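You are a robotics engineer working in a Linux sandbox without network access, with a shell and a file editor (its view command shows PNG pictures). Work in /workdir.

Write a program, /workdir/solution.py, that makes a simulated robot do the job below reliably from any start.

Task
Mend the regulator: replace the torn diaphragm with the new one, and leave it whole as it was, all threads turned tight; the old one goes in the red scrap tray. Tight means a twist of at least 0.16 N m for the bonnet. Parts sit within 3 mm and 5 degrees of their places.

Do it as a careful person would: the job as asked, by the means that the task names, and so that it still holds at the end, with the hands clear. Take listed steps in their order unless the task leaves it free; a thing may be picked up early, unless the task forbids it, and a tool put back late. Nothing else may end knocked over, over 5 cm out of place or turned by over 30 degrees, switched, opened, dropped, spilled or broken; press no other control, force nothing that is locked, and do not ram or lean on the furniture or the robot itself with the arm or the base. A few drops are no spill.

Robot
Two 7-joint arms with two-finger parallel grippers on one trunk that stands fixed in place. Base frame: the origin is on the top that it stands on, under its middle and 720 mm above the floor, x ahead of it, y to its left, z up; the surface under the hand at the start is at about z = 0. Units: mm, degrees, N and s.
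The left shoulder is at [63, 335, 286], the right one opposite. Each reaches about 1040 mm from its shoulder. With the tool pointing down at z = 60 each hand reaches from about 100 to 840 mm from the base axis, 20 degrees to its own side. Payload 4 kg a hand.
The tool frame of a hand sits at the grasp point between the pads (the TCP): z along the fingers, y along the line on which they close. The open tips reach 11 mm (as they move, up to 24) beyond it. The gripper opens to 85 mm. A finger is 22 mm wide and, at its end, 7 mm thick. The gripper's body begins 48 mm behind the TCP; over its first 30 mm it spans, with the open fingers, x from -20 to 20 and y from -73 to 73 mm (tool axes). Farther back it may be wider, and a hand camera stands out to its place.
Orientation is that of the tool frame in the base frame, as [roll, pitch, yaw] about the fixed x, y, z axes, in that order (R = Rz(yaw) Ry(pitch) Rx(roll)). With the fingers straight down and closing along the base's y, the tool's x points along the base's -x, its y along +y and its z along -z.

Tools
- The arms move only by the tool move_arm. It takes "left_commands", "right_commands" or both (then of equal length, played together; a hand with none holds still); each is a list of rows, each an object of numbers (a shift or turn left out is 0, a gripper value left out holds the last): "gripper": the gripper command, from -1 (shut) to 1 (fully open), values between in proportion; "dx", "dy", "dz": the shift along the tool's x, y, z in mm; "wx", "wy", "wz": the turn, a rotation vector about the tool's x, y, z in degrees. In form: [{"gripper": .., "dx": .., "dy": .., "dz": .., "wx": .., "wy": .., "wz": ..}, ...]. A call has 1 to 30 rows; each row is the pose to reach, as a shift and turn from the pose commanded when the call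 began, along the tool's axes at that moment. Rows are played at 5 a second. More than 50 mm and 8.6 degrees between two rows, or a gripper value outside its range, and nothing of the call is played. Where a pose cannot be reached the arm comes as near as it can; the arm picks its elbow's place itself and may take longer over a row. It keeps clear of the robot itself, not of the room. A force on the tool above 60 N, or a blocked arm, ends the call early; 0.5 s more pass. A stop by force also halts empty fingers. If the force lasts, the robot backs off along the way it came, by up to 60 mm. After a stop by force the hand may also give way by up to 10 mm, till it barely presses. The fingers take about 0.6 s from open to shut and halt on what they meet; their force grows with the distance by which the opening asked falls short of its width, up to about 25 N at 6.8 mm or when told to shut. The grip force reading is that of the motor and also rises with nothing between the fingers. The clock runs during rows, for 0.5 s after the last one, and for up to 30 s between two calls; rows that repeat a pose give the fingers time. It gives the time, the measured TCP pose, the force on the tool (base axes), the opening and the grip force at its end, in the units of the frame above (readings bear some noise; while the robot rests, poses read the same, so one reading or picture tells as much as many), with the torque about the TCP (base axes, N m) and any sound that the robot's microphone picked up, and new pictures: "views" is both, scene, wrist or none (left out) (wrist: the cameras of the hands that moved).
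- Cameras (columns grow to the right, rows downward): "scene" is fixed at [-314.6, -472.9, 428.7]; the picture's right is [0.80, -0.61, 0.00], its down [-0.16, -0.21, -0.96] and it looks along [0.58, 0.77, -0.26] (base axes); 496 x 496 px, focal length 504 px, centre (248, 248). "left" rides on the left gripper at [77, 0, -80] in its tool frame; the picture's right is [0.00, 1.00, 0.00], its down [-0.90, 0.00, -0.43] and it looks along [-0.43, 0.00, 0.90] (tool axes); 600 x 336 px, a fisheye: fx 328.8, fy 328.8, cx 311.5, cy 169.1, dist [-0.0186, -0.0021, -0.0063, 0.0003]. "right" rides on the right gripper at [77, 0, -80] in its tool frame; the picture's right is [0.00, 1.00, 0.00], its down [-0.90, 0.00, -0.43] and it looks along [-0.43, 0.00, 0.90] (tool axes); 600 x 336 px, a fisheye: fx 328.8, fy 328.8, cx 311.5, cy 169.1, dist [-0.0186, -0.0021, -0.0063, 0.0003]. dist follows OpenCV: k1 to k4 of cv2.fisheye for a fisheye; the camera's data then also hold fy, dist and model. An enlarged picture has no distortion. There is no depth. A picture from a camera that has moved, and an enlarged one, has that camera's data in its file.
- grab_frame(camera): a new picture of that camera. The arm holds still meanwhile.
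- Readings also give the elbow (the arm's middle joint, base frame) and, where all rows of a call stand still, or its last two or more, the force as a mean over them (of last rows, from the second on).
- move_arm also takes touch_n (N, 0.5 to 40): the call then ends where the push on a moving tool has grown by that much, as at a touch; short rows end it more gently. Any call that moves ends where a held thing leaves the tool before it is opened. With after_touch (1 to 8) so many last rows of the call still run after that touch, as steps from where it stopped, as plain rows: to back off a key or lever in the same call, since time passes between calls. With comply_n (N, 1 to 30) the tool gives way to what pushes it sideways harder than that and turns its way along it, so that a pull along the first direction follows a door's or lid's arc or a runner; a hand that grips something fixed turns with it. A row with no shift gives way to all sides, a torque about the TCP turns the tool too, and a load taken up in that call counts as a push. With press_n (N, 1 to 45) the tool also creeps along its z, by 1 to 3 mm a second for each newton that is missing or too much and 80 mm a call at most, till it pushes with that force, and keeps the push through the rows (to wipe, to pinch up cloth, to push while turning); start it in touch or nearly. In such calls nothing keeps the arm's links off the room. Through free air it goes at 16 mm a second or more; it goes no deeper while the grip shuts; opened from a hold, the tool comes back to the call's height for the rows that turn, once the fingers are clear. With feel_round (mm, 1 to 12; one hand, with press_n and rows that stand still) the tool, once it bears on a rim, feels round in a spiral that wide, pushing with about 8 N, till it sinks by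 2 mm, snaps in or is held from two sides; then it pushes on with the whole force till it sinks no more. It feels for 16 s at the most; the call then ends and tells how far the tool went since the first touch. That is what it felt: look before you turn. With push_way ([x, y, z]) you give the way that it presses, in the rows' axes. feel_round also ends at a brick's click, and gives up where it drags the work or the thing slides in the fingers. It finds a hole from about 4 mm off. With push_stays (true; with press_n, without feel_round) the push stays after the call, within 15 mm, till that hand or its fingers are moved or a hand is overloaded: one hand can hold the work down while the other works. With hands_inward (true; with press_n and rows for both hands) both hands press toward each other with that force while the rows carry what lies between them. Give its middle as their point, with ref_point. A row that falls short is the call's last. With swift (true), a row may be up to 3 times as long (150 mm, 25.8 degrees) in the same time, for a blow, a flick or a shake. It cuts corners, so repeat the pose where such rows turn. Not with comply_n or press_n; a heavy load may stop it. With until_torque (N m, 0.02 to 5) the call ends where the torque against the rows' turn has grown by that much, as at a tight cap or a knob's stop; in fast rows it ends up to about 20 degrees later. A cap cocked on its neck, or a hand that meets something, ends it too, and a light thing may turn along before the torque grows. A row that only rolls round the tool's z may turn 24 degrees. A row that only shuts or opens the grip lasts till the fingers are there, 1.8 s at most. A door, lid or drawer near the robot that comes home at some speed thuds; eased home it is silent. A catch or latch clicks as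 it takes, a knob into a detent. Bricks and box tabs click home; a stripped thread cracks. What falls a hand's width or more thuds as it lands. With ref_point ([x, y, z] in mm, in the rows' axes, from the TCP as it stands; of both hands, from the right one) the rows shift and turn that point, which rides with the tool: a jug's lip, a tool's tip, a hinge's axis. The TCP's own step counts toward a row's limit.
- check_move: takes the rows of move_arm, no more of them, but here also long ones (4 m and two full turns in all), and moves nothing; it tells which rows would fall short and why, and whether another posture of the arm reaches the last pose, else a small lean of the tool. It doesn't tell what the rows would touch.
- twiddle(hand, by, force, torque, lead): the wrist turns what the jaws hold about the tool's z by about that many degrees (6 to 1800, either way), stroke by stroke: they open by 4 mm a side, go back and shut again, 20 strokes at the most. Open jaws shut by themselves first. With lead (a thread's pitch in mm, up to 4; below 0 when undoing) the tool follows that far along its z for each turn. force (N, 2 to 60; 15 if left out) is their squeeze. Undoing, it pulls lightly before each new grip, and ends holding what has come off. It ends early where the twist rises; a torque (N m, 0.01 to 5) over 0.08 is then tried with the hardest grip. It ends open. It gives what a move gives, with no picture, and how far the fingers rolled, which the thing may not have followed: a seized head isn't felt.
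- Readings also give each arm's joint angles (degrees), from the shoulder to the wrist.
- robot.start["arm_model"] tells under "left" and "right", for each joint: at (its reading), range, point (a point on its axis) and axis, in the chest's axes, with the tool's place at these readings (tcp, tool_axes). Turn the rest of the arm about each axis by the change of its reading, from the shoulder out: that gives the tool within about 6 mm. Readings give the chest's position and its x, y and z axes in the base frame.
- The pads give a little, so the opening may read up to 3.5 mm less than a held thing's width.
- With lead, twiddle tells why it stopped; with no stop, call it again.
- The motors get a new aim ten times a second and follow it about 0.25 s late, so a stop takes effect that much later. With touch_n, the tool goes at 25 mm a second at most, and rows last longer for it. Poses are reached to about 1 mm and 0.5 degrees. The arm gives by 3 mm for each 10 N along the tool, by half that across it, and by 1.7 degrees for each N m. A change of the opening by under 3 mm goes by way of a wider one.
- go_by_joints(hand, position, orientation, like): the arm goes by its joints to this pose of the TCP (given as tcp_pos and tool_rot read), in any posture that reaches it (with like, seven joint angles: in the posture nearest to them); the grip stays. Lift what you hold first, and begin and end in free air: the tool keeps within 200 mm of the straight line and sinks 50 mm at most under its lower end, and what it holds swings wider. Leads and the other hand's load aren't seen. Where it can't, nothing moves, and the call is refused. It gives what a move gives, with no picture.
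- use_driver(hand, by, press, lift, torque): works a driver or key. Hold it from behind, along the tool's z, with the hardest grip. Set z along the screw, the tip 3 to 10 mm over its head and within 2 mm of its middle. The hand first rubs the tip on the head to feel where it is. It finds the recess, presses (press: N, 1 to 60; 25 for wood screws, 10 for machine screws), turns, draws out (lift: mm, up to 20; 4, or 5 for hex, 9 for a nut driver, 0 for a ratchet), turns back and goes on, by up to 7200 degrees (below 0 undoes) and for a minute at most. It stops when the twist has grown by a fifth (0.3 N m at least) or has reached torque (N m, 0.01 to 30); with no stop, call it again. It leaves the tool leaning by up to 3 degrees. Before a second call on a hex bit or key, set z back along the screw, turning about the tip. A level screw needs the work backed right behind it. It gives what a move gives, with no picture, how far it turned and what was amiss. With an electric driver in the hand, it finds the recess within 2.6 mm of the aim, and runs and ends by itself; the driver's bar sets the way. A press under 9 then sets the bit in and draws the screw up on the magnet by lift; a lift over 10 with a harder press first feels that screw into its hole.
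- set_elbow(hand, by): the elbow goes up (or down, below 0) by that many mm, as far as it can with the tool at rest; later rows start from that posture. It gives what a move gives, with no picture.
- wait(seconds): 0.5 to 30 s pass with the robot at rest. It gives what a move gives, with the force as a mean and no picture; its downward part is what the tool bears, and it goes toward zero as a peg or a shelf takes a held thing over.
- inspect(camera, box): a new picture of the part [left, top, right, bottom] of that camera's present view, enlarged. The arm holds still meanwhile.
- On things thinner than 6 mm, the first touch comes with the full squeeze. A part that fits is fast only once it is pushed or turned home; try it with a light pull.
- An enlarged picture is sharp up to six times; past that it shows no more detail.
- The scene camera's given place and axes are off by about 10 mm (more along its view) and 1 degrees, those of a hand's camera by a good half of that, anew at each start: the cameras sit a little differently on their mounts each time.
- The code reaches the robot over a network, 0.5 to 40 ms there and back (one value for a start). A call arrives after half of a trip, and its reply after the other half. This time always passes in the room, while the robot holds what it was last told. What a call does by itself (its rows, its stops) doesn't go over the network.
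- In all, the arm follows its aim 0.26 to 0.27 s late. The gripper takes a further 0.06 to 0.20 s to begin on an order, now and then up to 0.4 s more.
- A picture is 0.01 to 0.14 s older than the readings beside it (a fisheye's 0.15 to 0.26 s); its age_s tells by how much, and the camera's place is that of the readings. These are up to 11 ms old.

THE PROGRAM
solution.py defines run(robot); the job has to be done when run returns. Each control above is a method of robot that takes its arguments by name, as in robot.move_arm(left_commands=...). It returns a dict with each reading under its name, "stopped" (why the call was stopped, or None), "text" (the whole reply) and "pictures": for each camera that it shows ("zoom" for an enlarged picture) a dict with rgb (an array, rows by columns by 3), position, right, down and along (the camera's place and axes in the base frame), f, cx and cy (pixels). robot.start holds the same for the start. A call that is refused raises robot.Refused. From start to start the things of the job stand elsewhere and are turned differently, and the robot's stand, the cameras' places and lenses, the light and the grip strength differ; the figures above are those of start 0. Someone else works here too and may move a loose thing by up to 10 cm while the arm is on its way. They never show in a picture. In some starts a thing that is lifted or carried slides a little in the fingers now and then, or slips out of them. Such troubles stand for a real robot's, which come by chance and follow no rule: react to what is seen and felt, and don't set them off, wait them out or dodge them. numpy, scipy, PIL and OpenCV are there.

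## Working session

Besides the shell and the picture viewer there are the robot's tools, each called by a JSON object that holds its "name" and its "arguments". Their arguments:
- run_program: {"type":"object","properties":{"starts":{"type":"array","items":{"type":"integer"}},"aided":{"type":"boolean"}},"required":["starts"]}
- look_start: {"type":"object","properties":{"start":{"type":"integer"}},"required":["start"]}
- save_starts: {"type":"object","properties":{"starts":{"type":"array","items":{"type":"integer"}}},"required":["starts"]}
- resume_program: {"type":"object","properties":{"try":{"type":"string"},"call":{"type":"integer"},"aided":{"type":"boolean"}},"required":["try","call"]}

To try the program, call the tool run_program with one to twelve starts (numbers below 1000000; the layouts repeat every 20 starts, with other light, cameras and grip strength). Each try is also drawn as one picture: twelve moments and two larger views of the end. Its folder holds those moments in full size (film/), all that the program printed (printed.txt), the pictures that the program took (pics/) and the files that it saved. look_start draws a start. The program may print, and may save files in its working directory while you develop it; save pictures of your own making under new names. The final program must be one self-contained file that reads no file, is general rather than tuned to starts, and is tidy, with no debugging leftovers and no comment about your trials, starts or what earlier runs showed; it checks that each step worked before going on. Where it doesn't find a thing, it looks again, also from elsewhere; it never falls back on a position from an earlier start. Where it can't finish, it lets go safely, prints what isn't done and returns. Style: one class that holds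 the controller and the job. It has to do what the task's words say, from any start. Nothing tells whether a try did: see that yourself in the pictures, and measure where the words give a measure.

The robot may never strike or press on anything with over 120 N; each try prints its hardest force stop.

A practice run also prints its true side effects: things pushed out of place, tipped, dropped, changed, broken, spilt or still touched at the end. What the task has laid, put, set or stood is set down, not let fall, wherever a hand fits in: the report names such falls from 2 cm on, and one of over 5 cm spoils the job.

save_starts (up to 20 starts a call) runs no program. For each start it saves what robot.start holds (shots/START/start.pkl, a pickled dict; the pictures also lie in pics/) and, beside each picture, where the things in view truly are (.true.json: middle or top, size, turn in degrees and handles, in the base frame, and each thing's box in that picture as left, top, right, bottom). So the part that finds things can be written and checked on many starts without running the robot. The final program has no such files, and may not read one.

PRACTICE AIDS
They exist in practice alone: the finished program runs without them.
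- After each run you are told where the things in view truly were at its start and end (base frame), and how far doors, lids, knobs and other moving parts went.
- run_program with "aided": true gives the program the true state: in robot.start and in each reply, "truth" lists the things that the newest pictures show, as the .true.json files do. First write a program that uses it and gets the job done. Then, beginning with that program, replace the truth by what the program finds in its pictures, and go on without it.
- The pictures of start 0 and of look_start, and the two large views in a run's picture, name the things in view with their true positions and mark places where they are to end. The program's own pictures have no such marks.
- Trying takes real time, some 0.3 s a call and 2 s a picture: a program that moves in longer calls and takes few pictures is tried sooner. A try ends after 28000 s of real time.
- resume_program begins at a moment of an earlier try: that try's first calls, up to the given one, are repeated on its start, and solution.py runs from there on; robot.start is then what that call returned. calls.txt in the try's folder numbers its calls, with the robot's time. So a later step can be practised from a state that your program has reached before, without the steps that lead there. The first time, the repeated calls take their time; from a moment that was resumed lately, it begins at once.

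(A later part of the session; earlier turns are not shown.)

```bash
cd /workdir; d=$(ls -d runs/* | tail -1); cat $d/printed.txt | grep -v '^left_\|^chest'; ls $d/pics
```

```text
122.6 right [294.3, 65.3, 110.8] [-179.6, -0.1, -89.8] F [1.7, -0.6, 1.3] T [-0.03, -0.07, -0.01] op 32.5 24.6 J [23.5, 50.8, -62.9, 98.8, 50.8, 63.8, 167.2] None
124.0 right [294.5, 65.5, 111.2] [-179.7, -0.2, -89.8] F [1.0, 0.3, -1.9] T [-0.03, -0.02, 0.01] op 32.5 24.4 J [23.4, 50.8, -63.0, 98.7, 50.7, 63.9, 167.4] None
[0.89, 0.01, -1.33]
125.3 right [294.3, 65.1, 112.0] [-179.6, 0.0, -89.8] F [1.5, 1.9, -1.3] T [0.08, -0.08, 0.03] op 32.5 25.1 J [23.3, 50.6, -63.1, 99.0, 50.8, 63.7, 167.2] None
[1.71, 1.34, -1.17]
126.6 right [294.4, 64.8, 113.7] [-179.8, -0.2, -89.8] F [0.2, -0.5, -1.4] T [0.01, 0.02, -0.02] op 32.5 24.9 J [23.2, 50.7, -63.2, 98.6, 50.4, 64.1, 167.6] None
[0.4, 0.26, -0.99]
128.0 right [294.2, 64.8, 116.5] [-179.8, -0.2, -89.8] F [-0.3, 0.3, -1.0] T [-0.03, -0.03, -0.02] op 32.5 24.7 J [23.1, 50.4, -63.4, 98.5, 50.2, 64.4, 167.8] None
[-0.34, 0.05, -1.37]
129.3 right [294.4, 65.2, 121.7] [-179.8, -0.2, -89.8] F [-0.1, -0.5, -1.1] T [0.01, 0.01, -0.03] op 32.5 24.4 J [23.0, 50.1, -63.8, 98.0, 49.7, 65.1, 168.2] None
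[-0.01, -0.08, -0.93]
130.6 right [293.8, 65.6, 130.0] [-179.8, -0.1, -89.8] F [0.3, 0.0, -0.3] T [0.03, 0.04, 0.03] op 32.5 24.8 J [22.9, 49.4, -64.4, 97.5, 48.9, 66.0, 168.6] None
[0.04, -0.06, -1.24]
   T {'name': 'diaphragm', 'centre': [77.0, 70.0, 11.0], 'size': [40.0, 40.0, 22.0], 'yaw': -137.0, 'tilt': 0, 'foot_top_z': [0.0, 22.0]}
   T {'name': 'bonnet', 'centre': [294.0, 66.0, 112.0], 'size': [58.0, 58.0, 74.0], 'yaw': 0.0, 'tilt': 1, 'foot_top_z': [75.0, 149.0]}
   T {'name': 'scrap tray', 'centre': [320.0, 230.0, 12.0], 'size': [100.0, 110.0, 24.0], 'yaw': -90.0, 'tilt': 0, 'foot_top_z': [0.0, 24.0]}
132.2 right [292.9, 64.5, 199.9] [-179.8, -0.2, -89.8] F [0.3, 0.4, -1.4] T [0.02, 0.01, 0.02] op 32.5 24.9 J [20.0, 46.5, -72.7, 91.9, 45.7, 76.4, 170.8] None
[0.1, -0.43, -0.16]
   T {'name': 'diaphragm', 'centre': [77.0, 70.0, 11.0], 'size': [40.0, 40.0, 22.0], 'yaw': -137.0, 'tilt': 0, 'foot_top_z': [0.0, 22.0]}
   T {'name': 'range spring', 'centre': [295.0, 65.0, 83.0], 'size': [21.0, 20.0, 40.0], 'yaw': -90.0, 'tilt': 0, 'foot_top_z': [63.0, 103.0]}
   T {'name': 'bonnet', 'centre': [293.0, 64.0, 182.0], 'size': [58.0, 58.0, 74.0], 'yaw': 0.0, 'tilt': 1, 'foot_top_z': [145.0, 219.0]}
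   T {'name': 'torn diaphragm', 'centre': [295.0, 65.0, 69.0], 'size': [40.0, 40.0, 22.0], 'yaw': -90.0, 'tilt': 0, 'foot_top_z': [58.0, 80.0]}
   T {'name': 'scrap tray', 'centre': [320.0, 230.0, 12.0], 'size': [100.0, 110.0, 24.0], 'yaw': -90.0, 'tilt': 0, 'foot_top_z': [0.0, 24.0]}
135.2 right [295.1, -80.0, 201.0] [179.8, 0.2, -179.8] F [-0.6, 0.4, -1.6] T [-0.01, -0.03, 0.05] op 32.5 25.0 J [0.8, 22.5, -60.0, 112.9, 23.2, 57.3, 108.5] None
136.6 right [295.7, -81.0, 63.6] [179.8, 0.2, -179.7] F [0.5, 0.2, -1.2] T [-0.01, 0.03, 0.04] op 32.5 24.9 J [16.3, 36.4, -41.9, 123.9, 43.6, 35.2, 90.4] None
138.2 right [295.0, -80.0, 55.0] [179.8, 0.3, -179.7] F [-0.1, 0.1, 1.1] T [-0.02, -0.04, -0.02] op 32.5 24.7 J [17.6, 37.3, -40.4, 124.3, 45.2, 33.8, 88.8] stopped in row 6 (right hand): the force on the tool changed by as much as was asked; the commanded pose now lies on the row's line, as far along as the tool got
   T {'name': 'diaphragm', 'centre': [77.0, 70.0, 11.0], 'size': [40.0, 40.0, 22.0], 'yaw': -137.0, 'tilt': 0, 'foot_top_z': [0.0, 22.0]}
   T {'name': 'range spring', 'centre': [295.0, 65.0, 83.0], 'size': [21.0, 20.0, 40.0], 'yaw': -90.0, 'tilt': 0, 'foot_top_z': [63.0, 103.0]}
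   T {'name': 'bonnet', 'centre': [295.0, -80.0, 37.0], 'size': [58.0, 58.0, 74.0], 'yaw': -90.0, 'tilt': 0, 'foot_top_z': [0.0, 74.0]}
   T {'name': 'torn diaphragm', 'centre': [295.0, 65.0, 69.0], 'size': [40.0, 40.0, 22.0], 'yaw': -90.0, 'tilt': 0, 'foot_top_z': [58.0, 80.0]}
   T {'name': 'scrap tray', 'centre': [320.0, 230.0, 12.0], 'size': [100.0, 110.0, 24.0], 'yaw': -90.0, 'tilt': 0, 'foot_top_z': [0.0, 24.0]}
140.0 right [295.0, -80.0, 55.0] [179.8, 0.3, -179.7] F [0.6, -0.2, 0.3] T [0.0, 0.0, 0.03] op 55.5 0.1 J [17.7, 37.3, -40.4, 124.3, 45.2, 33.8, 88.8] None
141.3 right [293.2, -78.2, 200.5] [179.7, 0.4, -179.7] F [-1.0, 0.2, 0.1] T [0.0, 0.01, -0.04] op 55.5 0.0 J [0.9, 22.5, -60.4, 113.1, 23.6, 57.2, 107.8] None
143.5 right [296.4, 63.8, 200.5] [179.8, 0.1, -179.8] F [0.7, -1.3, 0.7] T [0.0, 0.0, 0.0] op 85.2 0.2 J [26.9, 35.9, -52.1, 92.1, 30.2, 66.9, 94.4] None
   T {'name': 'diaphragm', 'centre': [77.0, 70.0, 11.0], 'size': [40.0, 40.0, 22.0], 'yaw': -137.0, 'tilt': 0, 'foot_top_z': [0.0, 22.0]}
   T {'name': 'range spring', 'centre': [295.0, 65.0, 83.0], 'size': [21.0, 20.0, 40.0], 'yaw': -90.0, 'tilt': 0, 'foot_top_z': [63.0, 103.0]}
   T {'name': 'bonnet', 'centre': [295.0, -80.0, 37.0], 'size': [58.0, 58.0, 74.0], 'yaw': -90.0, 'tilt': 0, 'foot_top_z': [0.0, 74.0]}
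   T {'name': 'torn diaphragm', 'centre': [295.0, 65.0, 69.0], 'size': [40.0, 40.0, 22.0], 'yaw': -90.0, 'tilt': 0, 'foot_top_z': [58.0, 80.0]}
   T {'name': 'scrap tray', 'centre': [320.0, 230.0, 12.0], 'size': [100.0, 110.0, 24.0], 'yaw': -90.0, 'tilt': 0, 'foot_top_z': [0.0, 24.0]}
144.6 right [295.6, 64.1, 140.3] [179.9, 0.1, -179.8] F [0.0, -0.1, -0.3] T [-0.03, 0.02, -0.01] op 85.2 0.0 J [28.9, 40.2, -48.5, 97.2, 34.6, 58.5, 90.7] None
   T {'name': 'diaphragm', 'centre': [77.0, 70.0, 11.0], 'size': [40.0, 40.0, 22.0], 'yaw': -137.0, 'tilt': 0, 'foot_top_z': [0.0, 22.0]}
   T {'name': 'range spring', 'centre': [295.0, 65.0, 83.0], 'size': [21.0, 20.0, 40.0], 'yaw': -90.0, 'tilt': 0, 'foot_top_z': [63.0, 103.0]}
   T {'name': 'bonnet', 'centre': [295.0, -80.0, 37.0], 'size': [58.0, 58.0, 74.0], 'yaw': -90.0, 'tilt': 0, 'foot_top_z': [0.0, 74.0]}
   T {'name': 'torn diaphragm', 'centre': [295.0, 65.0, 69.0], 'size': [40.0, 40.0, 22.0], 'yaw': -90.0, 'tilt': 0, 'foot_top_z': [58.0, 80.0]}
   T {'name': 'scrap tray', 'centre': [320.0, 230.0, 12.0], 'size': [100.0, 110.0, 24.0], 'yaw': -90.0, 'tilt': 0, 'foot_top_z': [0.0, 24.0]}
019_right.json
019_right.png
020_right.json
020_right.png
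020_scene.json
020_scene.png
021_zoom.json
021_zoom.png
025_right.json
025_right.png
028_right.json
028_right.png
029_right.json
029_right.png
030_zoom.json
030_zoom.png
031_right.json
031_right.png
032_zoom.json
032_zoom.png
033_zoom.json
033_zoom.png
```

```bash
cd /workdir; cat > sheet.py <<'EOF'
import cv2,glob,numpy as np,sys,os
def sheet(fs,n=3,w=600,out='t.png'):
    ims=[]
    for f in fs:
        im=cv2.imread(f); s=w/max(im.shape[:2]); im=cv2.resize(im,None,fx=s,fy=s,interpolation=cv2.INTER_AREA if s<1 else cv2.INTER_CUBIC)
        cv2.putText(im,'/'.join(f.split('/')[-3:])[:-4].replace('/pics',''),(3,16),0,0.55,(0,255,255),1); ims.append(im)
    rows=[]
    for i in range(0,len(ims),n):
        r=ims[i:i+n]; H=max(x.shape[0] for x in r); c=np.zeros((H,w*n,3),np.uint8)
        for k,x in enumerate(r): c[:x.shape[0],k*w:k*w+x.shape[1]]=x
        rows.append(c)
    cv2.imwrite(out,np.vstack(rows))
if __name__=='__main__':
    sheet(sys.argv[3:],int(sys.argv[1]),int(sys.argv[2]))
EOF
d=runs/004_start0/pics; python3 sheet.py 3 600 $d/020_right.png $d/028_right.png $d/031_right.png $d/030_zoom.png $d/032_zoom.png $d/033_zoom.png
```

```text
(no output)
```

View /workdir/t.png

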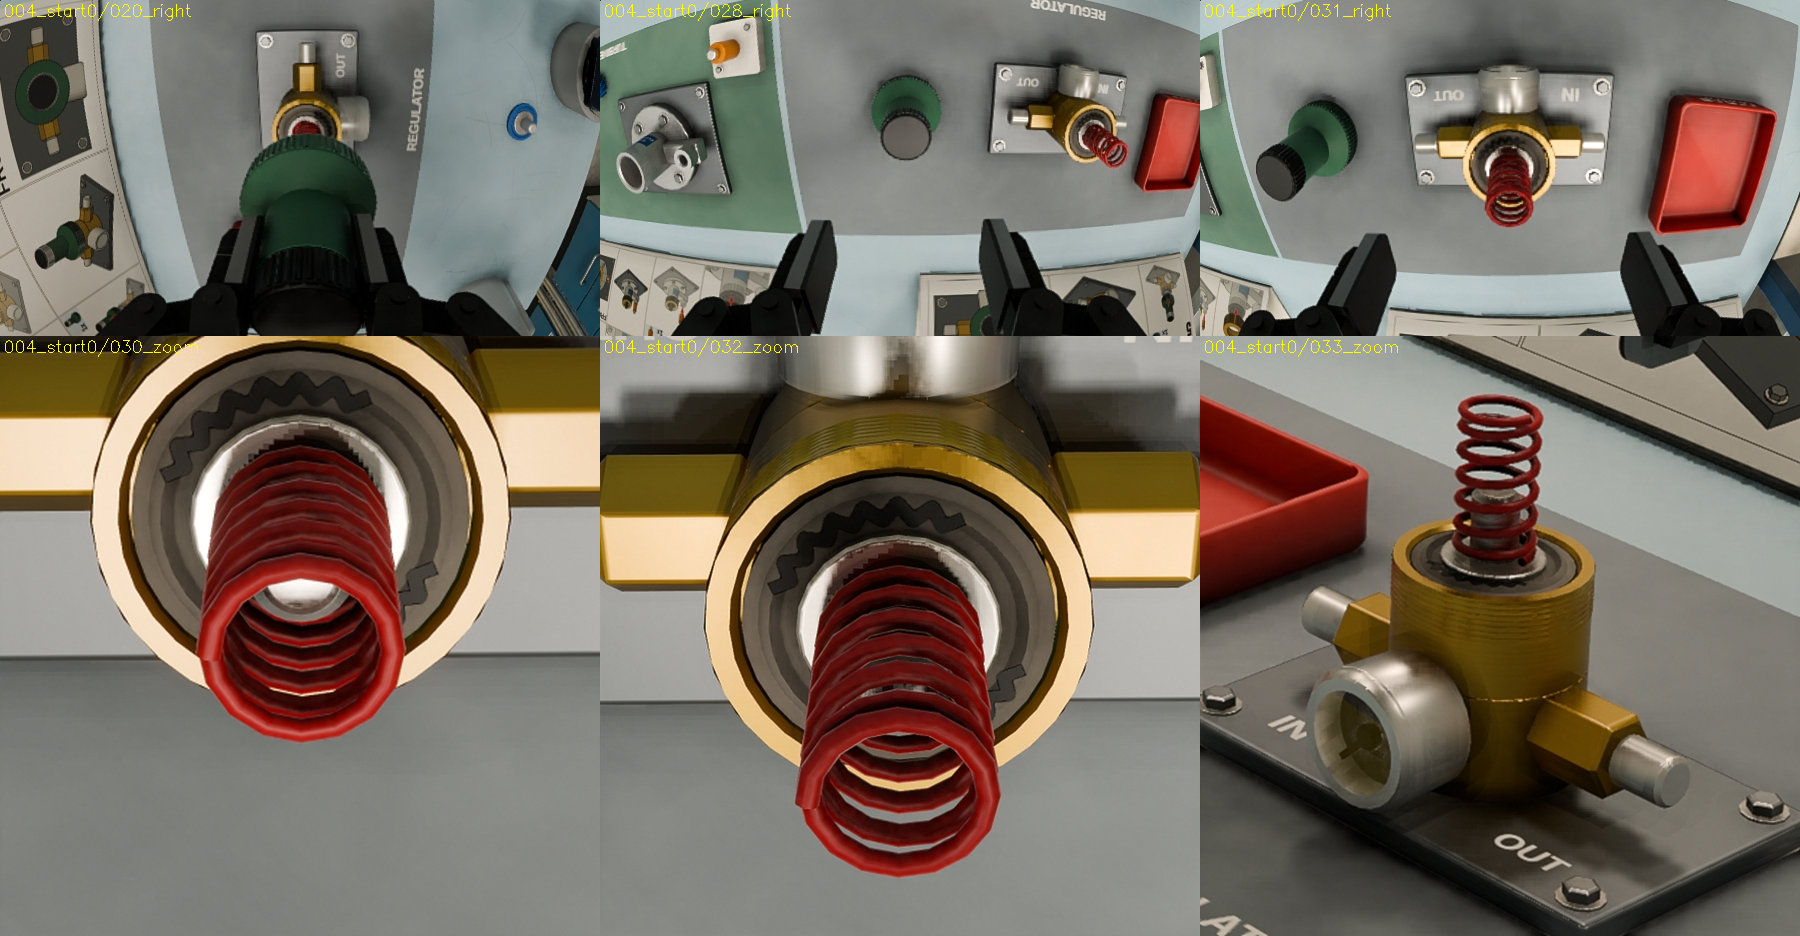

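```bash
cd /workdir; cat > lib.py <<'EOF'
import numpy as np, cv2, pickle
from scipy.spatial.transform import Rotation as Rot
def Rdown(yaw, tilt=0.0):
    return Rot.from_euler('z',yaw,degrees=True).as_matrix()@np.diag([-1.,1,-1])@Rot.from_euler('y',tilt,degrees=True).as_matrix()
def G(w): return float(np.clip(w/85*2-1,-1,1))
class H:
    def __init__(s,robot,h):
        s.r=robot; s.last=robot.start; s.h=h; s.v=True
    def pose(s):
        h=s.h
        return np.array(s.last[h+'_tcp_pos'],float),Rot.from_euler('xyz',s.last[h+'_tool_rot'],degrees=True).as_matrix()
    def rows(s,rows,**kw):
        s.last=s.r.move_arm(**{s.h+'_commands':rows},**kw); s.show(); return s.last
    def go(s,p,R=None,grip=None,step=40,hold=0,**kw):
        p0,R0=s.pose(); R=R0 if R is None else R; p=np.array(p,float)
        rv=Rot.from_matrix(R0.T@R).as_rotvec(degrees=True); d=R0.T@(p-p0)
        n=int(max(1,np.ceil(np.linalg.norm(d)/step),np.ceil(np.linalg.norm(rv)/8)))
        if n+hold>30:
            pm=(p+p0)/2; Rm=R0@Rot.from_rotvec(rv/2,degrees=True).as_matrix()
            s.go(pm,Rm,grip,step); return s.go(p,R,grip,step,hold,**kw)
        rows=[]
        for k in list(range(1,n+1))+[n]*hold:
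            r=dict(zip(('dx','dy','dz','wx','wy','wz'),map(float,np.r_[d,rv]*k/n)))
            if grip is not None: r['gripper']=grip
            rows.append(r)
        return s.rows(rows,**kw)
    def fine(s,p,R,n=3,**kw):
        s.go(p,R,hold=2,**kw)
        for i in range(n):
            if np.linalg.norm(s.pose()[0]-p)<0.3: break
            s.go(p,R,hold=2)
    def grip(s,g,n=3,**kw): return s.rows([{'gripper':g}]*n,**kw)
    def turn(s,a,lead=0,step=20,hold=0,**kw):
        n=int(np.ceil(abs(a)/step))
        return s.rows([{'wz':a*k/n,'dz':lead*a*k/n/360} for k in list(range(1,n+1))+[n]*hold],**kw)
    def show(s):
        l=s.last;h=s.h
        if s.v: print(l['clock'],l[h+'_tcp_pos'],l[h+'_tool_rot'],'F',l.get(h+'_mean force',l[h+'_contact_force']),'T',l[h+'_torque'],'op',l[h+'_opening'],l[h+'_finger_force'],'J',[round(j) for j in l[h+'_joint angles']],(l['stopped'] or '')[:90], [x for x in l['text'].split('\n') if not x.startswith(('left_','right_','chest','clock','right joints','left joints'))])
    def tr(s,*names):
        rep=s.r.grab_frame(camera=s.h)
        d={}
        for t in rep.get('truth') or []:
            d[t['name']]=t
            if t['name'] in names: print('   T',t['name'],t['centre'],'yaw',t['yaw'],'tilt',t['tilt'],t['foot_top_z'])
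        return d
EOF
cat > probe.py <<'EOF'
def run(robot):
    h=H(robot,'right'); R=Rdown(0); A=np.array
    h.fine(A([295,65,135.]),R,grip=G(40))
    h.fine(A([295,65,103.]),R); h.grip(-1)
    h.go([295,65,150],R,step=10,hold=2); h.tr('range spring','torn diaphragm')
    robot.inspect(camera='right',box=[240,150,390,300])
    h.go([370,-30,150],R); h.go([370,-30,50],R); h.go([370,-30,35],R,step=2,touch_n=2); h.tr('range spring')
    h.grip(G(40)); h.go([370,-30,150],R); h.tr('range spring')
    h.fine(A([295,65,125.]),R,grip=G(30))
    robot.inspect(camera='right',box=[240,120,390,270])
    h.fine(A([295,65,91.]),R); h.grip(-1)
    h.go([295,65,140],R,step=10,hold=2); h.tr('torn diaphragm')
    robot.inspect(camera='right',box=[230,140,400,310])
    h.go([320,200,140],R); h.go([320,215,50],R); h.go([320,215,30],R,step=2,touch_n=2); h.tr('torn diaphragm')
    h.grip(G(30)); h.go([320,215,150],R); h.tr('torn diaphragm')
    h.fine(A([295,65,125.]),R,grip=G(85))
    robot.inspect(camera='right',box=[240,120,390,270])
    robot.inspect(camera='scene',box=[290,300,374,384])
    for yaw in (0,45,90,-45,-90,135,-135):
        p0,R0=h.pose(); rows=[]
        for p in ([77,70,200],[77,70,32]):
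            rows.append(dict(zip(('dx','dy','dz','wx','wy','wz'),map(float,np.r_[R0.T@(A(p)-p0),Rot.from_matrix(R0.T@Rdown(yaw)).as_rotvec(degrees=True)]))))
        r=robot.check_move(right_commands=rows); print(yaw,r)
EOF
cat lib.py probe.py > solution.py; cat runs/004_start0/calls.txt | tail -15
```

```text
13 130.6 s move_arm
14 130.6 s grab_frame
15 132.2 s move_arm
16 132.3 s inspect
17 135.2 s move_arm
18 136.6 s move_arm
19 138.2 s move_arm
20 138.3 s grab_frame
21 140.0 s move_arm
22 141.3 s move_arm
23 143.5 s move_arm
24 143.5 s inspect
25 144.6 s move_arm
26 144.6 s inspect
27 144.7 s inspect
```

{"name": "resume_program", "arguments": {"try": "004_start0", "call": 25, "aided": true}}

```text
start 0: the program ran to its end; ended at 188 s after 49 calls; force stops 0; side effects: none; picture: runs/005_start0/film.png
truly, at the start (base frame, mm): diaphragm middle [77.0, 70.0, 11.0], turned -137.0 degrees; bonnet middle [295.0, 65.0, 88.0], turned -90.0 degrees; red scrap tray top [320.0, 230.0, 4.0], turned -90.0 degrees; dust cap middle [595.0, 600.0, 355.0], turned 0.0 degrees; gas meter middle [660.0, 585.0, 220.0], turned 0.0 degrees; dust cap middle [725.0, 600.0, 355.0], turned 0.0 degrees; regulator leaflet middle [593.0, 140.0, 133.0], turned -92.0 degrees; pulse sensor middle [230.0, -230.0, 28.0], turned -90.0 degrees; scrap tray middle [320.0, 230.0, 12.0], turned -90.0 degrees
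truly, at the end (base frame, mm): poppet middle [295.0, 65.0, 47.0], turned -90.0 degrees; diaphragm middle [77.0, 70.0, 11.0], turned -137.0 degrees; range spring middle [371.0, -30.0, 20.0], turned -90.0 degrees; bonnet middle [295.0, -80.0, 37.0], turned -90.0 degrees; torn diaphragm middle [320.0, 216.0, 15.0], turned -91.0 degrees; red scrap tray top [320.0, 230.0, 4.0], turned -90.0 degrees; scrap tray middle [320.0, 230.0, 12.0], turned -90.0 degrees; dust cap middle [595.0, 600.0, 355.0], turned 0.0 degrees; gas meter middle [660.0, 585.0, 220.0], turned 0.0 degrees; regulator leaflet middle [593.0, 140.0, 133.0], turned -92.0 degrees; dust cap middle [725.0, 600.0, 355.0], turned 0.0 degrees; pulse sensor middle [230.0, -230.0, 28.0], turned -90.0 degrees; yellow hose plug middle [144.0, 432.0, 8.0], turned -90.0 degrees
, 24.0], 'yaw': -90.0, 'tilt': 0, 'foot_top_z': [0.0, 24.0]}, {'name': 'dust cap', 'centre': [595.0, 600.0, 355.0], 'size': [43.0, 43.0, 16.0], 'yaw': 0.0, 'tilt': 0, 'foot_top_z': [347.0, 363.0]}, {'name': 'gas meter', 'centre': [660.0, 585.0, 220.0], 'size': [214.0, 186.0, 280.0], 'yaw': 0.0, 'tilt': 0, 'foot_top_z': [80.0, 360.0]}, {'name': 'regulator leaflet', 'centre': [593.0, 140.0, 133.0], 'size': [420.0, 193.0, 265.0], 'yaw': -92.0, 'tilt': 0, 'foot_top_z': [0.0, 265.0]}, {'name': 'dust cap', 'centre': [725.0, 600.0, 355.0], 'size': [43.0, 43.0, 16.0], 'yaw': 0.0, 'tilt': 0, 'foot_top_z': [347.0, 363.0]}, {'name': 'yellow hose plug', 'centre': [144.0, 432.0, 8.0], 'size': [15.0, 15.0, 46.0], 'yaw': -90.0, 'tilt': 90, 'foot_top_z': [0.0, 15.0]}], 'pictures': {}}
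-135 {'stopped': None, 'text': 'every row is in reach', 'every row is in reach': '', 'truth': [{'name': 'poppet', 'centre': [295.0, 65.0, 47.0], 'size': [12.0, 12.0, 21.0], 'yaw': -90.0, 'tilt': 0, 'foot_top_z': [36.0, 57.0]}, {'name': 'diaphragm', 'centre': [77.0, 70.0, 11.0], 'size': [40.0, 40.0, 22.0], 'yaw': -137.0, 'tilt': 0, 'foot_top_z': [0.0, 22.0]}, {'name': 'range spring', 'centre': [371.0, -30.0, 20.0], 'size': [21.0, 20.0, 40.0], 'yaw': -90.0, 'tilt': 0, 'foot_top_z': [0.0, 40.0]}, {'name': 'bonnet', 'centre': [295.0, -80.0, 37.0], 'size': [58.0, 58.0, 74.0], 'yaw': -90.0, 'tilt': 0, 'foot_top_z': [0.0, 74.0]}, {'name': 'torn diaphragm', 'centre': [320.0, 216.0, 15.0], 'size': [40.0, 40.0, 22.0], 'yaw': -91.0, 'tilt': 0, 'foot_top_z': [4.0, 26.0]}, {'name': 'red scrap tray', 'top': [320.0, 230.0, 4.0], 'size': [90.0, 100.0], 'yaw': -90.0}, {'name': 'scrap tray', 'centre': [320.0, 230.0, 12.0], 'size': [100.0, 110.0, 24.0], 'yaw': -90.0, 'tilt': 0, 'foot_top_z': [0.0, 24.0]}, {'name': 'dust cap', 'centre': [595.0, 600.0, 355.0], 'size': [43.0, 43.0, 16.0], 'yaw': 0.0, 'tilt': 0, 'foot_top_z': [347.0, 363.0]}, {'name': 'gas meter', 'centre': [660.0, 585.0, 220.0], 'size': [214.0, 186.0, 280.0], 'yaw': 0.0, 'tilt': 0, 'foot_top_z': [80.0, 360.0]}, {'name': 'regulator leaflet', 'centre': [593.0, 140.0, 133.0], 'size': [420.0, 193.0, 265.0], 'yaw': -92.0, 'tilt': 0, 'foot_top_z': [0.0, 265.0]}, {'name': 'dust cap', 'centre': [725.0, 600.0, 355.0], 'size': [43.0, 43.0, 16.0], 'yaw': 0.0, 'tilt': 0, 'foot_top_z': [347.0, 363.0]}, {'name': 'yellow hose plug', 'centre': [144.0, 432.0, 8.0], 'size': [15.0, 15.0, 46.0], 'yaw': -90.0, 'tilt': 90, 'foot_top_z': [0.0, 15.0]}], 'pictures': {}}
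```

```bash
cd /workdir; d=$(ls -d runs/* | tail -1); cat $d/printed.txt | grep -v '^left_\|^chest'; ls $d/pics; python3 sheet.py 3 600 $d/pics/*zoom.png; tail -3 $d/calls.txt
```

```text
145.8 [294.8, 65.0, 135.0] [179.8, 0.1, 179.9] F [0.19, 0.1, -0.21] T [0.0, -0.04, 0.01] op 40.3 0.1 J [29, 41, -48, 98, 35, 58, 90]  []
146.9 [295.4, 66.5, 103.2] [-179.8, -0.1, 179.9] F [-0.12, -0.08, -0.61] T [-0.01, -0.02, 0.02] op 40.3 0.0 J [31, 44, -46, 99, 37, 54, 88]  []
148.8 [294.5, 65.1, 103.0] [-179.8, -0.1, 179.9] F [0.17, -0.15, 0.07] T [-0.01, 0.0, 0.0] op 40.3 0.0 J [31, 44, -46, 99, 37, 54, 88]  []
149.9 [295.6, 64.3, 102.7] [179.8, 0.2, -179.6] F [-0.3, 0.03, -0.21] T [-0.01, 0.03, 0.02] op 40.3 0.0 J [30, 43, -46, 100, 38, 53, 88]  []
151.1 [294.7, 65.0, 103.0] [179.8, 0.2, 179.9] F [-0.4, -0.24, -0.24] T [-0.02, -0.01, -0.05] op 40.3 0.0 J [31, 43, -46, 100, 38, 53, 88]  []
152.4 [294.7, 65.1, 102.9] [-179.8, -0.1, 179.9] F [0.06, 0.03, 0.2] T [-0.03, -0.03, -0.02] op 20.7 24.8 J [31, 43, -46, 99, 37, 54, 88]  []
154.4 [295.0, 63.8, 150.0] [179.8, 0.2, 179.8] F [-0.02, 0.0, 0.26] T [0.02, -0.02, 0.02] op 20.7 24.5 J [29, 39, -49, 97, 34, 60, 91]  []
   T range spring [295.0, 64.0, 130.0] yaw -90.0 tilt 0 [110.0, 150.0]
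   T torn diaphragm [295.0, 65.0, 69.0] yaw -90.0 tilt 0 [58.0, 80.0]
155.9 [371.4, -29.4, 149.6] [180.0, -0.1, 179.9] F [0.6, 0.2, 0.4] T [0.01, -0.01, -0.04] op 20.7 24.9 J [11, 37, -51, 101, 34, 58, 105]  []
157.1 [366.2, -29.3, 50.4] [-179.9, -0.1, 179.9] F [0.6, -0.1, 0.2] T [0.0, 0.02, 0.0] op 20.7 24.6 J [17, 46, -42, 108, 44, 44, 96]  []
159.0 [370.7, -29.8, 40.1] [-179.9, -0.1, 179.9] F [0.1, -0.5, -0.1] T [-0.02, 0.04, -0.01] op 20.7 25.0 J [17, 47, -41, 108, 45, 43, 96] stopped in row 7 (right hand): the force on the tool changed by as much as was asked; the  ["stopped in row 7 (right hand): the force on the tool changed by as much as was asked; the commanded pose now lies on the row's line, as far along as the tool got"]
   T range spring [371.0, -30.0, 20.0] yaw -90.0 tilt 0 [0.0, 40.0]
160.5 [370.6, -29.8, 40.1] [-179.9, -0.1, -179.6] F [-0.01, 0.04, -0.03] T [0.02, 0.01, 0.02] op 40.0 0.2 J [17, 47, -41, 108, 45, 43, 96]  []
161.7 [370.8, -29.5, 148.8] [179.7, 0.3, -180.0] F [-0.2, 0.2, -0.4] T [0.0, 0.0, 0.0] op 40.0 0.0 J [11, 37, -51, 102, 34, 57, 105]  []
   T range spring [371.0, -30.0, 20.0] yaw -90.0 tilt 0 [0.0, 40.0]
163.4 [293.9, 64.8, 125.2] [-179.9, -0.1, 179.9] F [-0.31, 0.24, -0.37] T [-0.02, -0.01, -0.01] op 30.0 0.1 J [30, 41, -47, 98, 35, 57, 90]  []
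164.6 [295.6, 65.1, 125.7] [180.0, -0.1, 179.9] F [0.01, -0.13, 0.12] T [0.03, 0.0, 0.01] op 30.0 0.0 J [30, 42, -47, 98, 35, 57, 90]  []
165.7 [294.9, 64.5, 125.7] [180.0, -0.1, 179.9] F [0.1, -0.01, -0.65] T [0.01, 0.06, -0.01] op 30.0 0.1 J [30, 41, -47, 98, 35, 57, 90]  []
166.8 [295.6, 65.2, 125.7] [180.0, -0.1, 179.9] F [0.01, 0.07, -0.11] T [0.01, 0.02, -0.01] op 30.0 0.0 J [30, 42, -47, 98, 35, 57, 90]  []
168.0 [293.9, 63.5, 90.4] [-180.0, -0.1, -179.7] F [0.16, 0.55, -0.85] T [-0.02, -0.01, 0.03] op 30.0 0.0 J [31, 44, -45, 100, 38, 52, 88]  []
169.1 [295.5, 65.9, 90.7] [-179.7, 0.3, 179.8] F [-0.22, -0.04, 0.1] T [0.02, -0.02, 0.01] op 30.0 0.0 J [32, 44, -44, 100, 39, 52, 87]  []
170.3 [294.8, 65.6, 91.6] [179.6, 0.2, 179.8] F [-0.06, -0.09, -0.16] T [-0.01, -0.02, 0.0] op 30.0 0.1 J [31, 44, -45, 100, 39, 52, 87]  []
171.4 [295.0, 64.0, 90.3] [180.0, -0.1, -179.7] F [-0.13, -0.28, 0.0] T [-0.05, -0.03, -0.02] op 30.0 0.1 J [31, 44, -45, 100, 38, 52, 88]  []
172.9 [295.0, 64.1, 90.5] [180.0, -0.1, -179.7] F [-0.2, -0.04, 0.26] T [0.02, -0.03, 0.02] op 12.4 24.6 J [31, 44, -45, 100, 38, 52, 88]  []
174.9 [294.6, 65.3, 140.8] [180.0, -0.1, -179.7] F [0.18, 0.12, -0.1] T [0.05, -0.02, 0.01] op 12.4 24.7 J [29, 40, -48, 97, 34, 59, 91]  []
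   T torn diaphragm [295.0, 65.0, 119.0] yaw -90.0 tilt 1 [108.0, 131.0]
176.4 [322.0, 198.9, 137.1] [180.0, 0.0, 179.8] F [-0.9, -0.3, 0.0] T [0.01, 0.03, 0.01] op 12.4 24.8 J [44, 54, -44, 67, 36, 72, 94]  []
177.5 [318.6, 215.2, 52.6] [180.0, 0.0, 179.8] F [0.7, 0.2, -0.8] T [-0.04, -0.03, 0.01] op 12.4 24.8 J [46, 61, -41, 68, 39, 64, 91]  []
180.1 [320.3, 215.6, 36.4] [180.0, -0.1, 179.8] F [-0.3, -0.2, 0.8] T [-0.02, -0.04, -0.03] op 12.4 24.6 J [46, 62, -40, 68, 40, 63, 91] stopped in row 10 (right hand): the force on the tool changed by as much as was asked; the ["stopped in row 10 (right hand): the force on the tool changed by as much as was asked; the commanded pose now lies on the row's line, as far along as the tool got"]
   T torn diaphragm [320.0, 216.0, 15.0] yaw -91.0 tilt 0 [4.0, 26.0]
181.4 [320.4, 215.6, 36.3] [180.0, -0.1, 179.8] F [0.17, -0.07, 0.0] T [0.0, -0.01, -0.01] op 29.6 0.0 J [46, 62, -40, 68, 40, 63, 91]  []
182.6 [319.1, 214.5, 149.6] [-180.0, -0.1, -179.6] F [0.1, 0.9, -1.0] T [-0.01, 0.0, 0.01] op 29.6 0.0 J [46, 54, -43, 62, 35, 75, 95]  []
   T torn diaphragm [320.0, 216.0, 15.0] yaw -91.0 tilt 0 [4.0, 26.0]
184.3 [296.8, 66.3, 123.6] [-179.8, 0.1, -180.0] F [-0.37, -0.6, -0.12] T [0.0, 0.0, -0.02] op 85.2 0.1 J [31, 41, -46, 98, 35, 56, 91]  []
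185.5 [295.2, 64.4, 125.6] [-179.8, 0.1, -179.9] F [-0.04, 0.06, -0.09] T [-0.01, 0.0, 0.01] op 85.2 0.0 J [31, 41, -46, 98, 34, 56, 91]  []
186.6 [293.8, 65.7, 125.0] [179.8, 0.0, 179.8] F [-0.09, 0.0, -0.17] T [-0.01, -0.03, 0.0] op 85.2 0.0 J [31, 41, -46, 98, 34, 56, 90]  []
187.8 [295.4, 64.1, 125.2] [179.8, 0.0, 179.8] F [-0.04, -0.03, -0.34] T [0.0, 0.02, 0.02] op 85.2 0.0 J [30, 41, -46, 98, 34, 56, 91]  []
0 {'stopped': None, 'text': 'every row is in reach', 'every row is in reach': '', 'truth': [{'name': 'poppet', 'centre': [295.0, 65.0, 47.0], 'size': [12.0, 12.0, 21.0], 'yaw': -90.0, 'tilt': 0, 'foot_top_z': [36.0, 57.0]}, {'name': 'diaphragm', 'centre': [77.0, 70.0, 11.0], 'size': [40.0, 40.0, 22.0], 'yaw': -137.0, 'tilt': 0, 'foot_top_z': [0.0, 22.0]}, {'name': 'range spring', 'centre': [371.0, -30.0, 20.0], 'size': [21.0, 20.0, 40.0], 'yaw': -90.0, 'tilt': 0, 'foot_top_z': [0.0, 40.0]}, {'name': 'bonnet', 'centre': [295.0, -80.0, 37.0], 'size': [58.0, 58.0, 74.0], 'yaw': -90.0, 'tilt': 0, 'foot_top_z': [0.0, 74.0]}, {'name': 'torn diaphragm', 'centre': [320.0, 216.0, 15.0], 'size': [40.0, 40.0, 22.0], 'yaw': -91.0, 'tilt': 0, 'foot_top_z': [4.0, 26.0]}, {'name': 'red scrap tray', 'top': [320.0, 230.0, 4.0], 'size': [90.0, 100.0], 'yaw': -90.0}, {'name': 'scrap tray', 'centre': [320.0, 230.0, 12.0], 'size': [100.0, 110.0, 24.0], 'yaw': -90.0, 'tilt': 0, 'foot_top_z': [0.0, 24.0]}, {'name': 'dust cap', 'centre': [595.0, 600.0, 355.0], 'size': [43.0, 43.0, 16.0], 'yaw': 0.0, 'tilt': 0, 'foot_top_z': [347.0, 363.0]}, {'name': 'gas meter', 'centre': [660.0, 585.0, 220.0], 'size': [214.0, 186.0, 280.0], 'yaw': 0.0, 'tilt': 0, 'foot_top_z': [80.0, 360.0]}, {'name': 'regulator leaflet', 'centre': [593.0, 140.0, 133.0], 'size': [420.0, 193.0, 265.0], 'yaw': -92.0,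 'tilt': 0, 'foot_top_z': [0.0, 265.0]}, {'name': 'dust cap', 'centre': [725.0, 600.0, 355.0], 'size': [43.0, 43.0, 16.0], 'yaw': 0.0, 'tilt': 0, 'foot_top_z': [347.0, 363.0]}, {'name': 'yellow hose plug', 'centre': [144.0, 432.0, 8.0], 'size': [15.0, 15.0, 46.0], 'yaw': -90.0, 'tilt': 90, 'foot_top_z': [0.0, 15.0]}], 'pictures': {}}
45 {'stopped': None, 'text': "right hand would fall short: row 2 (row 2: the arm would meet the robot's body; short by 34.0 mm and 0.0 degrees; no clear posture reaches the last pose from here; it does with the tool turned by [-15.0, 0.0, 0.0] degrees about the base axes)", 'right hand would fall short': "row 2 (row 2: the arm would meet the robot's body; short by 34.0 mm and 0.0 degrees; no clear posture reaches the last pose from here; it does with the tool turned by [-15.0, 0.0, 0.0] degrees about the base axes)", 'truth': [{'name': 'poppet', 'centre': [295.0, 65.0, 47.0], 'size': [12.0, 12.0, 21.0], 'yaw': -90.0, 'tilt': 0, 'foot_top_z': [36.0, 57.0]}, {'name': 'diaphragm', 'centre': [77.0, 70.0, 11.0], 'size': [40.0, 40.0, 22.0], 'yaw': -137.0, 'tilt': 0, 'foot_top_z': [0.0, 22.0]}, {'name': 'range spring', 'centre': [371.0, -30.0, 20.0], 'size': [21.0, 20.0, 40.0], 'yaw': -90.0, 'tilt': 0, 'foot_top_z': [0.0, 40.0]}, {'name': 'bonnet', 'centre': [295.0, -80.0, 37.0], 'size': [58.0, 58.0, 74.0], 'yaw': -90.0, 'tilt': 0, 'foot_top_z': [0.0, 74.0]}, {'name': 'torn diaphragm', 'centre': [320.0, 216.0, 15.0], 'size': [40.0, 40.0, 22.0], 'yaw': -91.0, 'tilt': 0, 'foot_top_z': [4.0, 26.0]}, {'name': 'red scrap tray', 'top': [320.0, 230.0, 4.0], 'size': [90.0, 100.0], 'yaw': -90.0}, {'name': 'scrap tray', 'centre': [320.0, 230.0, 12.0], 'size': [100.0, 110.0, 24.0], 'yaw': -90.0, 'tilt': 0, 'foot_top_z': [0.0, 24.0]}, {'name': 'dust cap', 'centre':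 [595.0, 600.0, 355.0], 'size': [43.0, 43.0, 16.0], 'yaw': 0.0, 'tilt': 0, 'foot_top_z': [347.0, 363.0]}, {'name': 'gas meter', 'centre': [660.0, 585.0, 220.0], 'size': [214.0, 186.0, 280.0], 'yaw': 0.0, 'tilt': 0, 'foot_top_z': [80.0, 360.0]}, {'name': 'regulator leaflet', 'centre': [593.0, 140.0, 133.0], 'size': [420.0, 193.0, 265.0], 'yaw': -92.0, 'tilt': 0, 'foot_top_z': [0.0, 265.0]}, {'name': 'dust cap', 'centre': [725.0, 600.0, 355.0], 'size': [43.0, 43.0, 16.0], 'yaw': 0.0, 'tilt': 0, 'foot_top_z': [347.0, 363.0]}, {'name': 'yellow hose plug', 'centre': [144.0, 432.0, 8.0], 'size': [15.0, 15.0, 46.0], 'yaw': -90.0, 'tilt': 90, 'foot_top_z': [0.0, 15.0]}], 'pictures': {}}
90 {'stopped': None, 'text': 'every row is in reach', 'every row is in reach': '', 'truth': [{'name': 'poppet', 'centre': [295.0, 65.0, 47.0], 'size': [12.0, 12.0, 21.0], 'yaw': -90.0, 'tilt': 0, 'foot_top_z': [36.0, 57.0]}, {'name': 'diaphragm', 'centre': [77.0, 70.0, 11.0], 'size': [40.0, 40.0, 22.0], 'yaw': -137.0, 'tilt': 0, 'foot_top_z': [0.0, 22.0]}, {'name': 'range spring', 'centre': [371.0, -30.0, 20.0], 'size': [21.0, 20.0, 40.0], 'yaw': -90.0, 'tilt': 0, 'foot_top_z': [0.0, 40.0]}, {'name': 'bonnet', 'centre': [295.0, -80.0, 37.0], 'size': [58.0, 58.0, 74.0], 'yaw': -90.0, 'tilt': 0, 'foot_top_z': [0.0, 74.0]}, {'name': 'torn diaphragm', 'centre': [320.0, 216.0, 15.0], 'size': [40.0, 40.0, 22.0], 'yaw': -91.0, 'tilt': 0, 'foot_top_z': [4.0, 26.0]}, {'name': 'red scrap tray', 'top': [320.0, 230.0, 4.0], 'size': [90.0, 100.0], 'yaw': -90.0}, {'name': 'scrap tray', 'centre': [320.0, 230.0, 12.0], 'size': [100.0, 110.0, 24.0], 'yaw': -90.0, 'tilt': 0, 'foot_top_z': [0.0, 24.0]}, {'name': 'dust cap', 'centre': [595.0, 600.0, 355.0], 'size': [43.0, 43.0, 16.0], 'yaw': 0.0, 'tilt': 0, 'foot_top_z':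 [347.0, 363.0]}, {'name': 'gas meter', 'centre': [660.0, 585.0, 220.0], 'size': [214.0, 186.0, 280.0], 'yaw': 0.0, 'tilt': 0, 'foot_top_z': [80.0, 360.0]}, {'name': 'regulator leaflet', 'centre': [593.0, 140.0, 133.0], 'size': [420.0, 193.0, 265.0], 'yaw': -92.0, 'tilt': 0, 'foot_top_z': [0.0, 265.0]}, {'name': 'dust cap', 'centre': [725.0, 600.0, 355.0], 'size': [43.0, 43.0, 16.0], 'yaw': 0.0, 'tilt': 0, 'foot_top_z': [347.0, 363.0]}, {'name': 'yellow hose plug', 'centre': [144.0, 432.0, 8.0], 'size': [15.0, 15.0, 46.0], 'yaw': -90.0, 'tilt': 90, 'foot_top_z': [0.0, 15.0]}], 'pictures': {}}
-45 {'stopped': None, 'text': "right hand would fall short: row 2 (row 2: the arm would meet the robot's body; short by 34.0 mm and 0.0 degrees; no clear posture reaches the last pose from here; it does with the tool turned by [-21.0, 21.0, 0.0] degrees about the base axes)", 'right hand would fall short': "row 2 (row 2: the arm would meet the robot's body; short by 34.0 mm and 0.0 degrees; no clear posture reaches the last pose from here; it does with the tool turned by [-21.0, 21.0, 0.0] degrees about the base axes)", 'truth': [{'name': 'poppet', 'centre': [295.0, 65.0, 47.0], 'size': [12.0, 12.0, 21.0], 'yaw': -90.0, 'tilt': 0, 'foot_top_z': [36.0, 57.0]}, {'name': 'diaphragm', 'centre': [77.0, 70.0, 11.0], 'size': [40.0, 40.0, 22.0], 'yaw': -137.0, 'tilt': 0, 'foot_top_z': [0.0, 22.0]}, {'name': 'range spring', 'centre': [371.0, -30.0, 20.0], 'size': [21.0, 20.0, 40.0], 'yaw': -90.0, 'tilt': 0, 'foot_top_z': [0.0, 40.0]}, {'name': 'bonnet', 'centre': [295.0, -80.0, 37.0], 'size': [58.0, 58.0, 74.0], 'yaw': -90.0, 'tilt': 0, 'foot_top_z': [0.0, 74.0]}, {'name': 'torn diaphragm', 'centre': [320.0, 216.0, 15.0], 'size': [40.0, 40.0, 22.0], 'yaw': -91.0, 'tilt': 0, 'foot_top_z': [4.0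, 26.0]}, {'name': 'red scrap tray', 'top': [320.0, 230.0, 4.0], 'size': [90.0, 100.0], 'yaw': -90.0}, {'name': 'scrap tray', 'centre': [320.0, 230.0, 12.0], 'size': [100.0, 110.0, 24.0], 'yaw': -90.0, 'tilt': 0, 'foot_top_z': [0.0, 24.0]}, {'name': 'dust cap', 'centre': [595.0, 600.0, 355.0], 'size': [43.0, 43.0, 16.0], 'yaw': 0.0, 'tilt': 0, 'foot_top_z': [347.0, 363.0]}, {'name': 'gas meter', 'centre': [660.0, 585.0, 220.0], 'size': [214.0, 186.0, 280.0], 'yaw': 0.0, 'tilt': 0, 'foot_top_z': [80.0, 360.0]}, {'name': 'regulator leaflet', 'centre': [593.0, 140.0, 133.0], 'size': [420.0, 193.0, 265.0], 'yaw': -92.0, 'tilt': 0, 'foot_top_z': [0.0, 265.0]}, {'name': 'dust cap', 'centre': [725.0, 600.0, 355.0], 'size': [43.0, 43.0, 16.0], 'yaw': 0.0, 'tilt': 0, 'foot_top_z': [347.0, 363.0]}, {'name': 'yellow hose plug', 'centre': [144.0, 432.0, 8.0], 'size': [15.0, 15.0, 46.0], 'yaw': -90.0, 'tilt': 90, 'foot_top_z': [0.0, 15.0]}], 'pictures': {}}
-90 {'stopped': None, 'text': 'every row is in reach', 'every row is in reach': '', 'truth': [{'name': 'poppet', 'centre': [295.0, 65.0, 47.0], 'size': [12.0, 12.0, 21.0], 'yaw': -90.0, 'tilt': 0, 'foot_top_z': [36.0, 57.0]}, {'name': 'diaphragm', 'centre': [77.0, 70.0, 11.0], 'size': [40.0, 40.0, 22.0], 'yaw': -137.0, 'tilt': 0, 'foot_top_z': [0.0, 22.0]}, {'name': 'range spring', 'centre': [371.0, -30.0, 20.0], 'size': [21.0, 20.0, 40.0], 'yaw': -90.0, 'tilt': 0, 'foot_top_z': [0.0, 40.0]}, {'name': 'bonnet', 'centre': [295.0, -80.0, 37.0], 'size': [58.0, 58.0, 74.0], 'yaw': -90.0, 'tilt': 0, 'foot_top_z': [0.0, 74.0]}, {'name': 'torn diaphragm', 'centre': [320.0, 216.0, 15.0], 'size': [40.0, 40.0, 22.0], 'yaw': -91.0, 'tilt': 0, 'foot_top_z': [4.0, 26.0]}, {'name': 'red scrap tray', 'top': [320.0, 230.0, 4.0], 'size': [90.0, 100.0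], 'yaw': -90.0}, {'name': 'scrap tray', 'centre': [320.0, 230.0, 12.0], 'size': [100.0, 110.0, 24.0], 'yaw': -90.0, 'tilt': 0, 'foot_top_z': [0.0, 24.0]}, {'name': 'dust cap', 'centre': [595.0, 600.0, 355.0], 'size': [43.0, 43.0, 16.0], 'yaw': 0.0, 'tilt': 0, 'foot_top_z': [347.0, 363.0]}, {'name': 'gas meter', 'centre': [660.0, 585.0, 220.0], 'size': [214.0, 186.0, 280.0], 'yaw': 0.0, 'tilt': 0, 'foot_top_z': [80.0, 360.0]}, {'name': 'regulator leaflet', 'centre': [593.0, 140.0, 133.0], 'size': [420.0, 193.0, 265.0], 'yaw': -92.0, 'tilt': 0, 'foot_top_z': [0.0, 265.0]}, {'name': 'dust cap', 'centre': [725.0, 600.0, 355.0], 'size': [43.0, 43.0, 16.0], 'yaw': 0.0, 'tilt': 0, 'foot_top_z': [347.0, 363.0]}, {'name': 'yellow hose plug', 'centre': [144.0, 432.0, 8.0], 'size': [15.0, 15.0, 46.0], 'yaw': -90.0, 'tilt': 90, 'foot_top_z': [0.0, 15.0]}], 'pictures': {}}
135 {'stopped': None, 'text': "right hand would fall short: row 2 (row 2: the arm would meet the robot's body; short by 34.0 mm and 0.0 degrees; no clear posture reaches the last pose from here; it does with the tool turned by [-21.0, 21.0, 0.0] degrees about the base axes)", 'right hand would fall short': "row 2 (row 2: the arm would meet the robot's body; short by 34.0 mm and 0.0 degrees; no clear posture reaches the last pose from here; it does with the tool turned by [-21.0, 21.0, 0.0] degrees about the base axes)", 'truth': [{'name': 'poppet', 'centre': [295.0, 65.0, 47.0], 'size': [12.0, 12.0, 21.0], 'yaw': -90.0, 'tilt': 0, 'foot_top_z': [36.0, 57.0]}, {'name': 'diaphragm', 'centre': [77.0, 70.0, 11.0], 'size': [40.0, 40.0, 22.0], 'yaw': -137.0, 'tilt': 0, 'foot_top_z': [0.0, 22.0]}, {'name': 'range spring', 'centre': [371.0, -30.0, 20.0], 'size': [21.0, 20.0, 40.0], 'yaw': -90.0, 'tilt': 0, 'foot_top_z': [0.0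, 40.0]}, {'name': 'bonnet', 'centre': [295.0, -80.0, 37.0], 'size': [58.0, 58.0, 74.0], 'yaw': -90.0, 'tilt': 0, 'foot_top_z': [0.0, 74.0]}, {'name': 'torn diaphragm', 'centre': [320.0, 216.0, 15.0], 'size': [40.0, 40.0, 22.0], 'yaw': -91.0, 'tilt': 0, 'foot_top_z': [4.0, 26.0]}, {'name': 'red scrap tray', 'top': [320.0, 230.0, 4.0], 'size': [90.0, 100.0], 'yaw': -90.0}, {'name': 'scrap tray', 'centre': [320.0, 230.0, 12.0], 'size': [100.0, 110.0, 24.0], 'yaw': -90.0, 'tilt': 0, 'foot_top_z': [0.0, 24.0]}, {'name': 'dust cap', 'centre': [595.0, 600.0, 355.0], 'size': [43.0, 43.0, 16.0], 'yaw': 0.0, 'tilt': 0, 'foot_top_z': [347.0, 363.0]}, {'name': 'gas meter', 'centre': [660.0, 585.0, 220.0], 'size': [214.0, 186.0, 280.0], 'yaw': 0.0, 'tilt': 0, 'foot_top_z': [80.0, 360.0]}, {'name': 'regulator leaflet', 'centre': [593.0, 140.0, 133.0], 'size': [420.0, 193.0, 265.0], 'yaw': -92.0, 'tilt': 0, 'foot_top_z': [0.0, 265.0]}, {'name': 'dust cap', 'centre': [725.0, 600.0, 355.0], 'size': [43.0, 43.0, 16.0], 'yaw': 0.0, 'tilt': 0, 'foot_top_z': [347.0, 363.0]}, {'name': 'yellow hose plug', 'centre': [144.0, 432.0, 8.0], 'size': [15.0, 15.0, 46.0], 'yaw': -90.0, 'tilt': 90, 'foot_top_z': [0.0, 15.0]}], 'pictures': {}}
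-135 {'stopped': None, 'text': 'every row is in reach', 'every row is in reach': '', 'truth': [{'name': 'poppet', 'centre': [295.0, 65.0, 47.0], 'size': [12.0, 12.0, 21.0], 'yaw': -90.0, 'tilt': 0, 'foot_top_z': [36.0, 57.0]}, {'name': 'diaphragm', 'centre': [77.0, 70.0, 11.0], 'size': [40.0, 40.0, 22.0], 'yaw': -137.0, 'tilt': 0, 'foot_top_z': [0.0, 22.0]}, {'name': 'range spring', 'centre': [371.0, -30.0, 20.0], 'size': [21.0, 20.0, 40.0], 'yaw': -90.0, 'tilt': 0, 'foot_top_z': [0.0, 40.0]}, {'name': 'bonnet', 'centre': [295.0, -80.0, 37.0], 'size': [58.0, 58.0, 74.0], 'yaw': -90.0, 'tilt': 0, 'foot_top_z': [0.0, 74.0]}, {'name': 'torn diaphragm', 'centre': [320.0, 216.0, 15.0], 'size': [40.0, 40.0, 22.0], 'yaw': -91.0, 'tilt': 0, 'foot_top_z': [4.0, 26.0]}, {'name': 'red scrap tray', 'top': [320.0, 230.0, 4.0], 'size': [90.0, 100.0], 'yaw': -90.0}, {'name': 'scrap tray', 'centre': [320.0, 230.0, 12.0], 'size': [100.0, 110.0, 24.0], 'yaw': -90.0, 'tilt': 0, 'foot_top_z': [0.0, 24.0]}, {'name': 'dust cap', 'centre': [595.0, 600.0, 355.0], 'size': [43.0, 43.0, 16.0], 'yaw': 0.0, 'tilt': 0, 'foot_top_z': [347.0, 363.0]}, {'name': 'gas meter', 'centre': [660.0, 585.0, 220.0], 'size': [214.0, 186.0, 280.0], 'yaw': 0.0, 'tilt': 0, 'foot_top_z': [80.0, 360.0]}, {'name': 'regulator leaflet', 'centre': [593.0, 140.0, 133.0], 'size': [420.0, 193.0, 265.0], 'yaw': -92.0, 'tilt': 0, 'foot_top_z': [0.0, 265.0]}, {'name': 'dust cap', 'centre': [725.0, 600.0, 355.0], 'size': [43.0, 43.0, 16.0], 'yaw': 0.0, 'tilt': 0, 'foot_top_z': [347.0, 363.0]}, {'name': 'yellow hose plug', 'centre': [144.0, 432.0, 8.0], 'size': [15.0, 15.0, 46.0], 'yaw': -90.0, 'tilt': 90, 'foot_top_z': [0.0, 15.0]}], 'pictures': {}}
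034_right.json
034_right.png
043_right.json
043_right.png
044_zoom.json
044_zoom.png
048_right.json
048_right.png
052_right.json
052_right.png
057_zoom.json
057_zoom.png
065_right.json
065_right.png
066_zoom.json
066_zoom.png
071_right.json
071_right.png
074_right.json
074_right.png
079_zoom.json
079_zoom.png
080_zoom.json
080_zoom.png
72 187.9 s check_move
73 187.9 s check_move
74 187.9 s check_move
```

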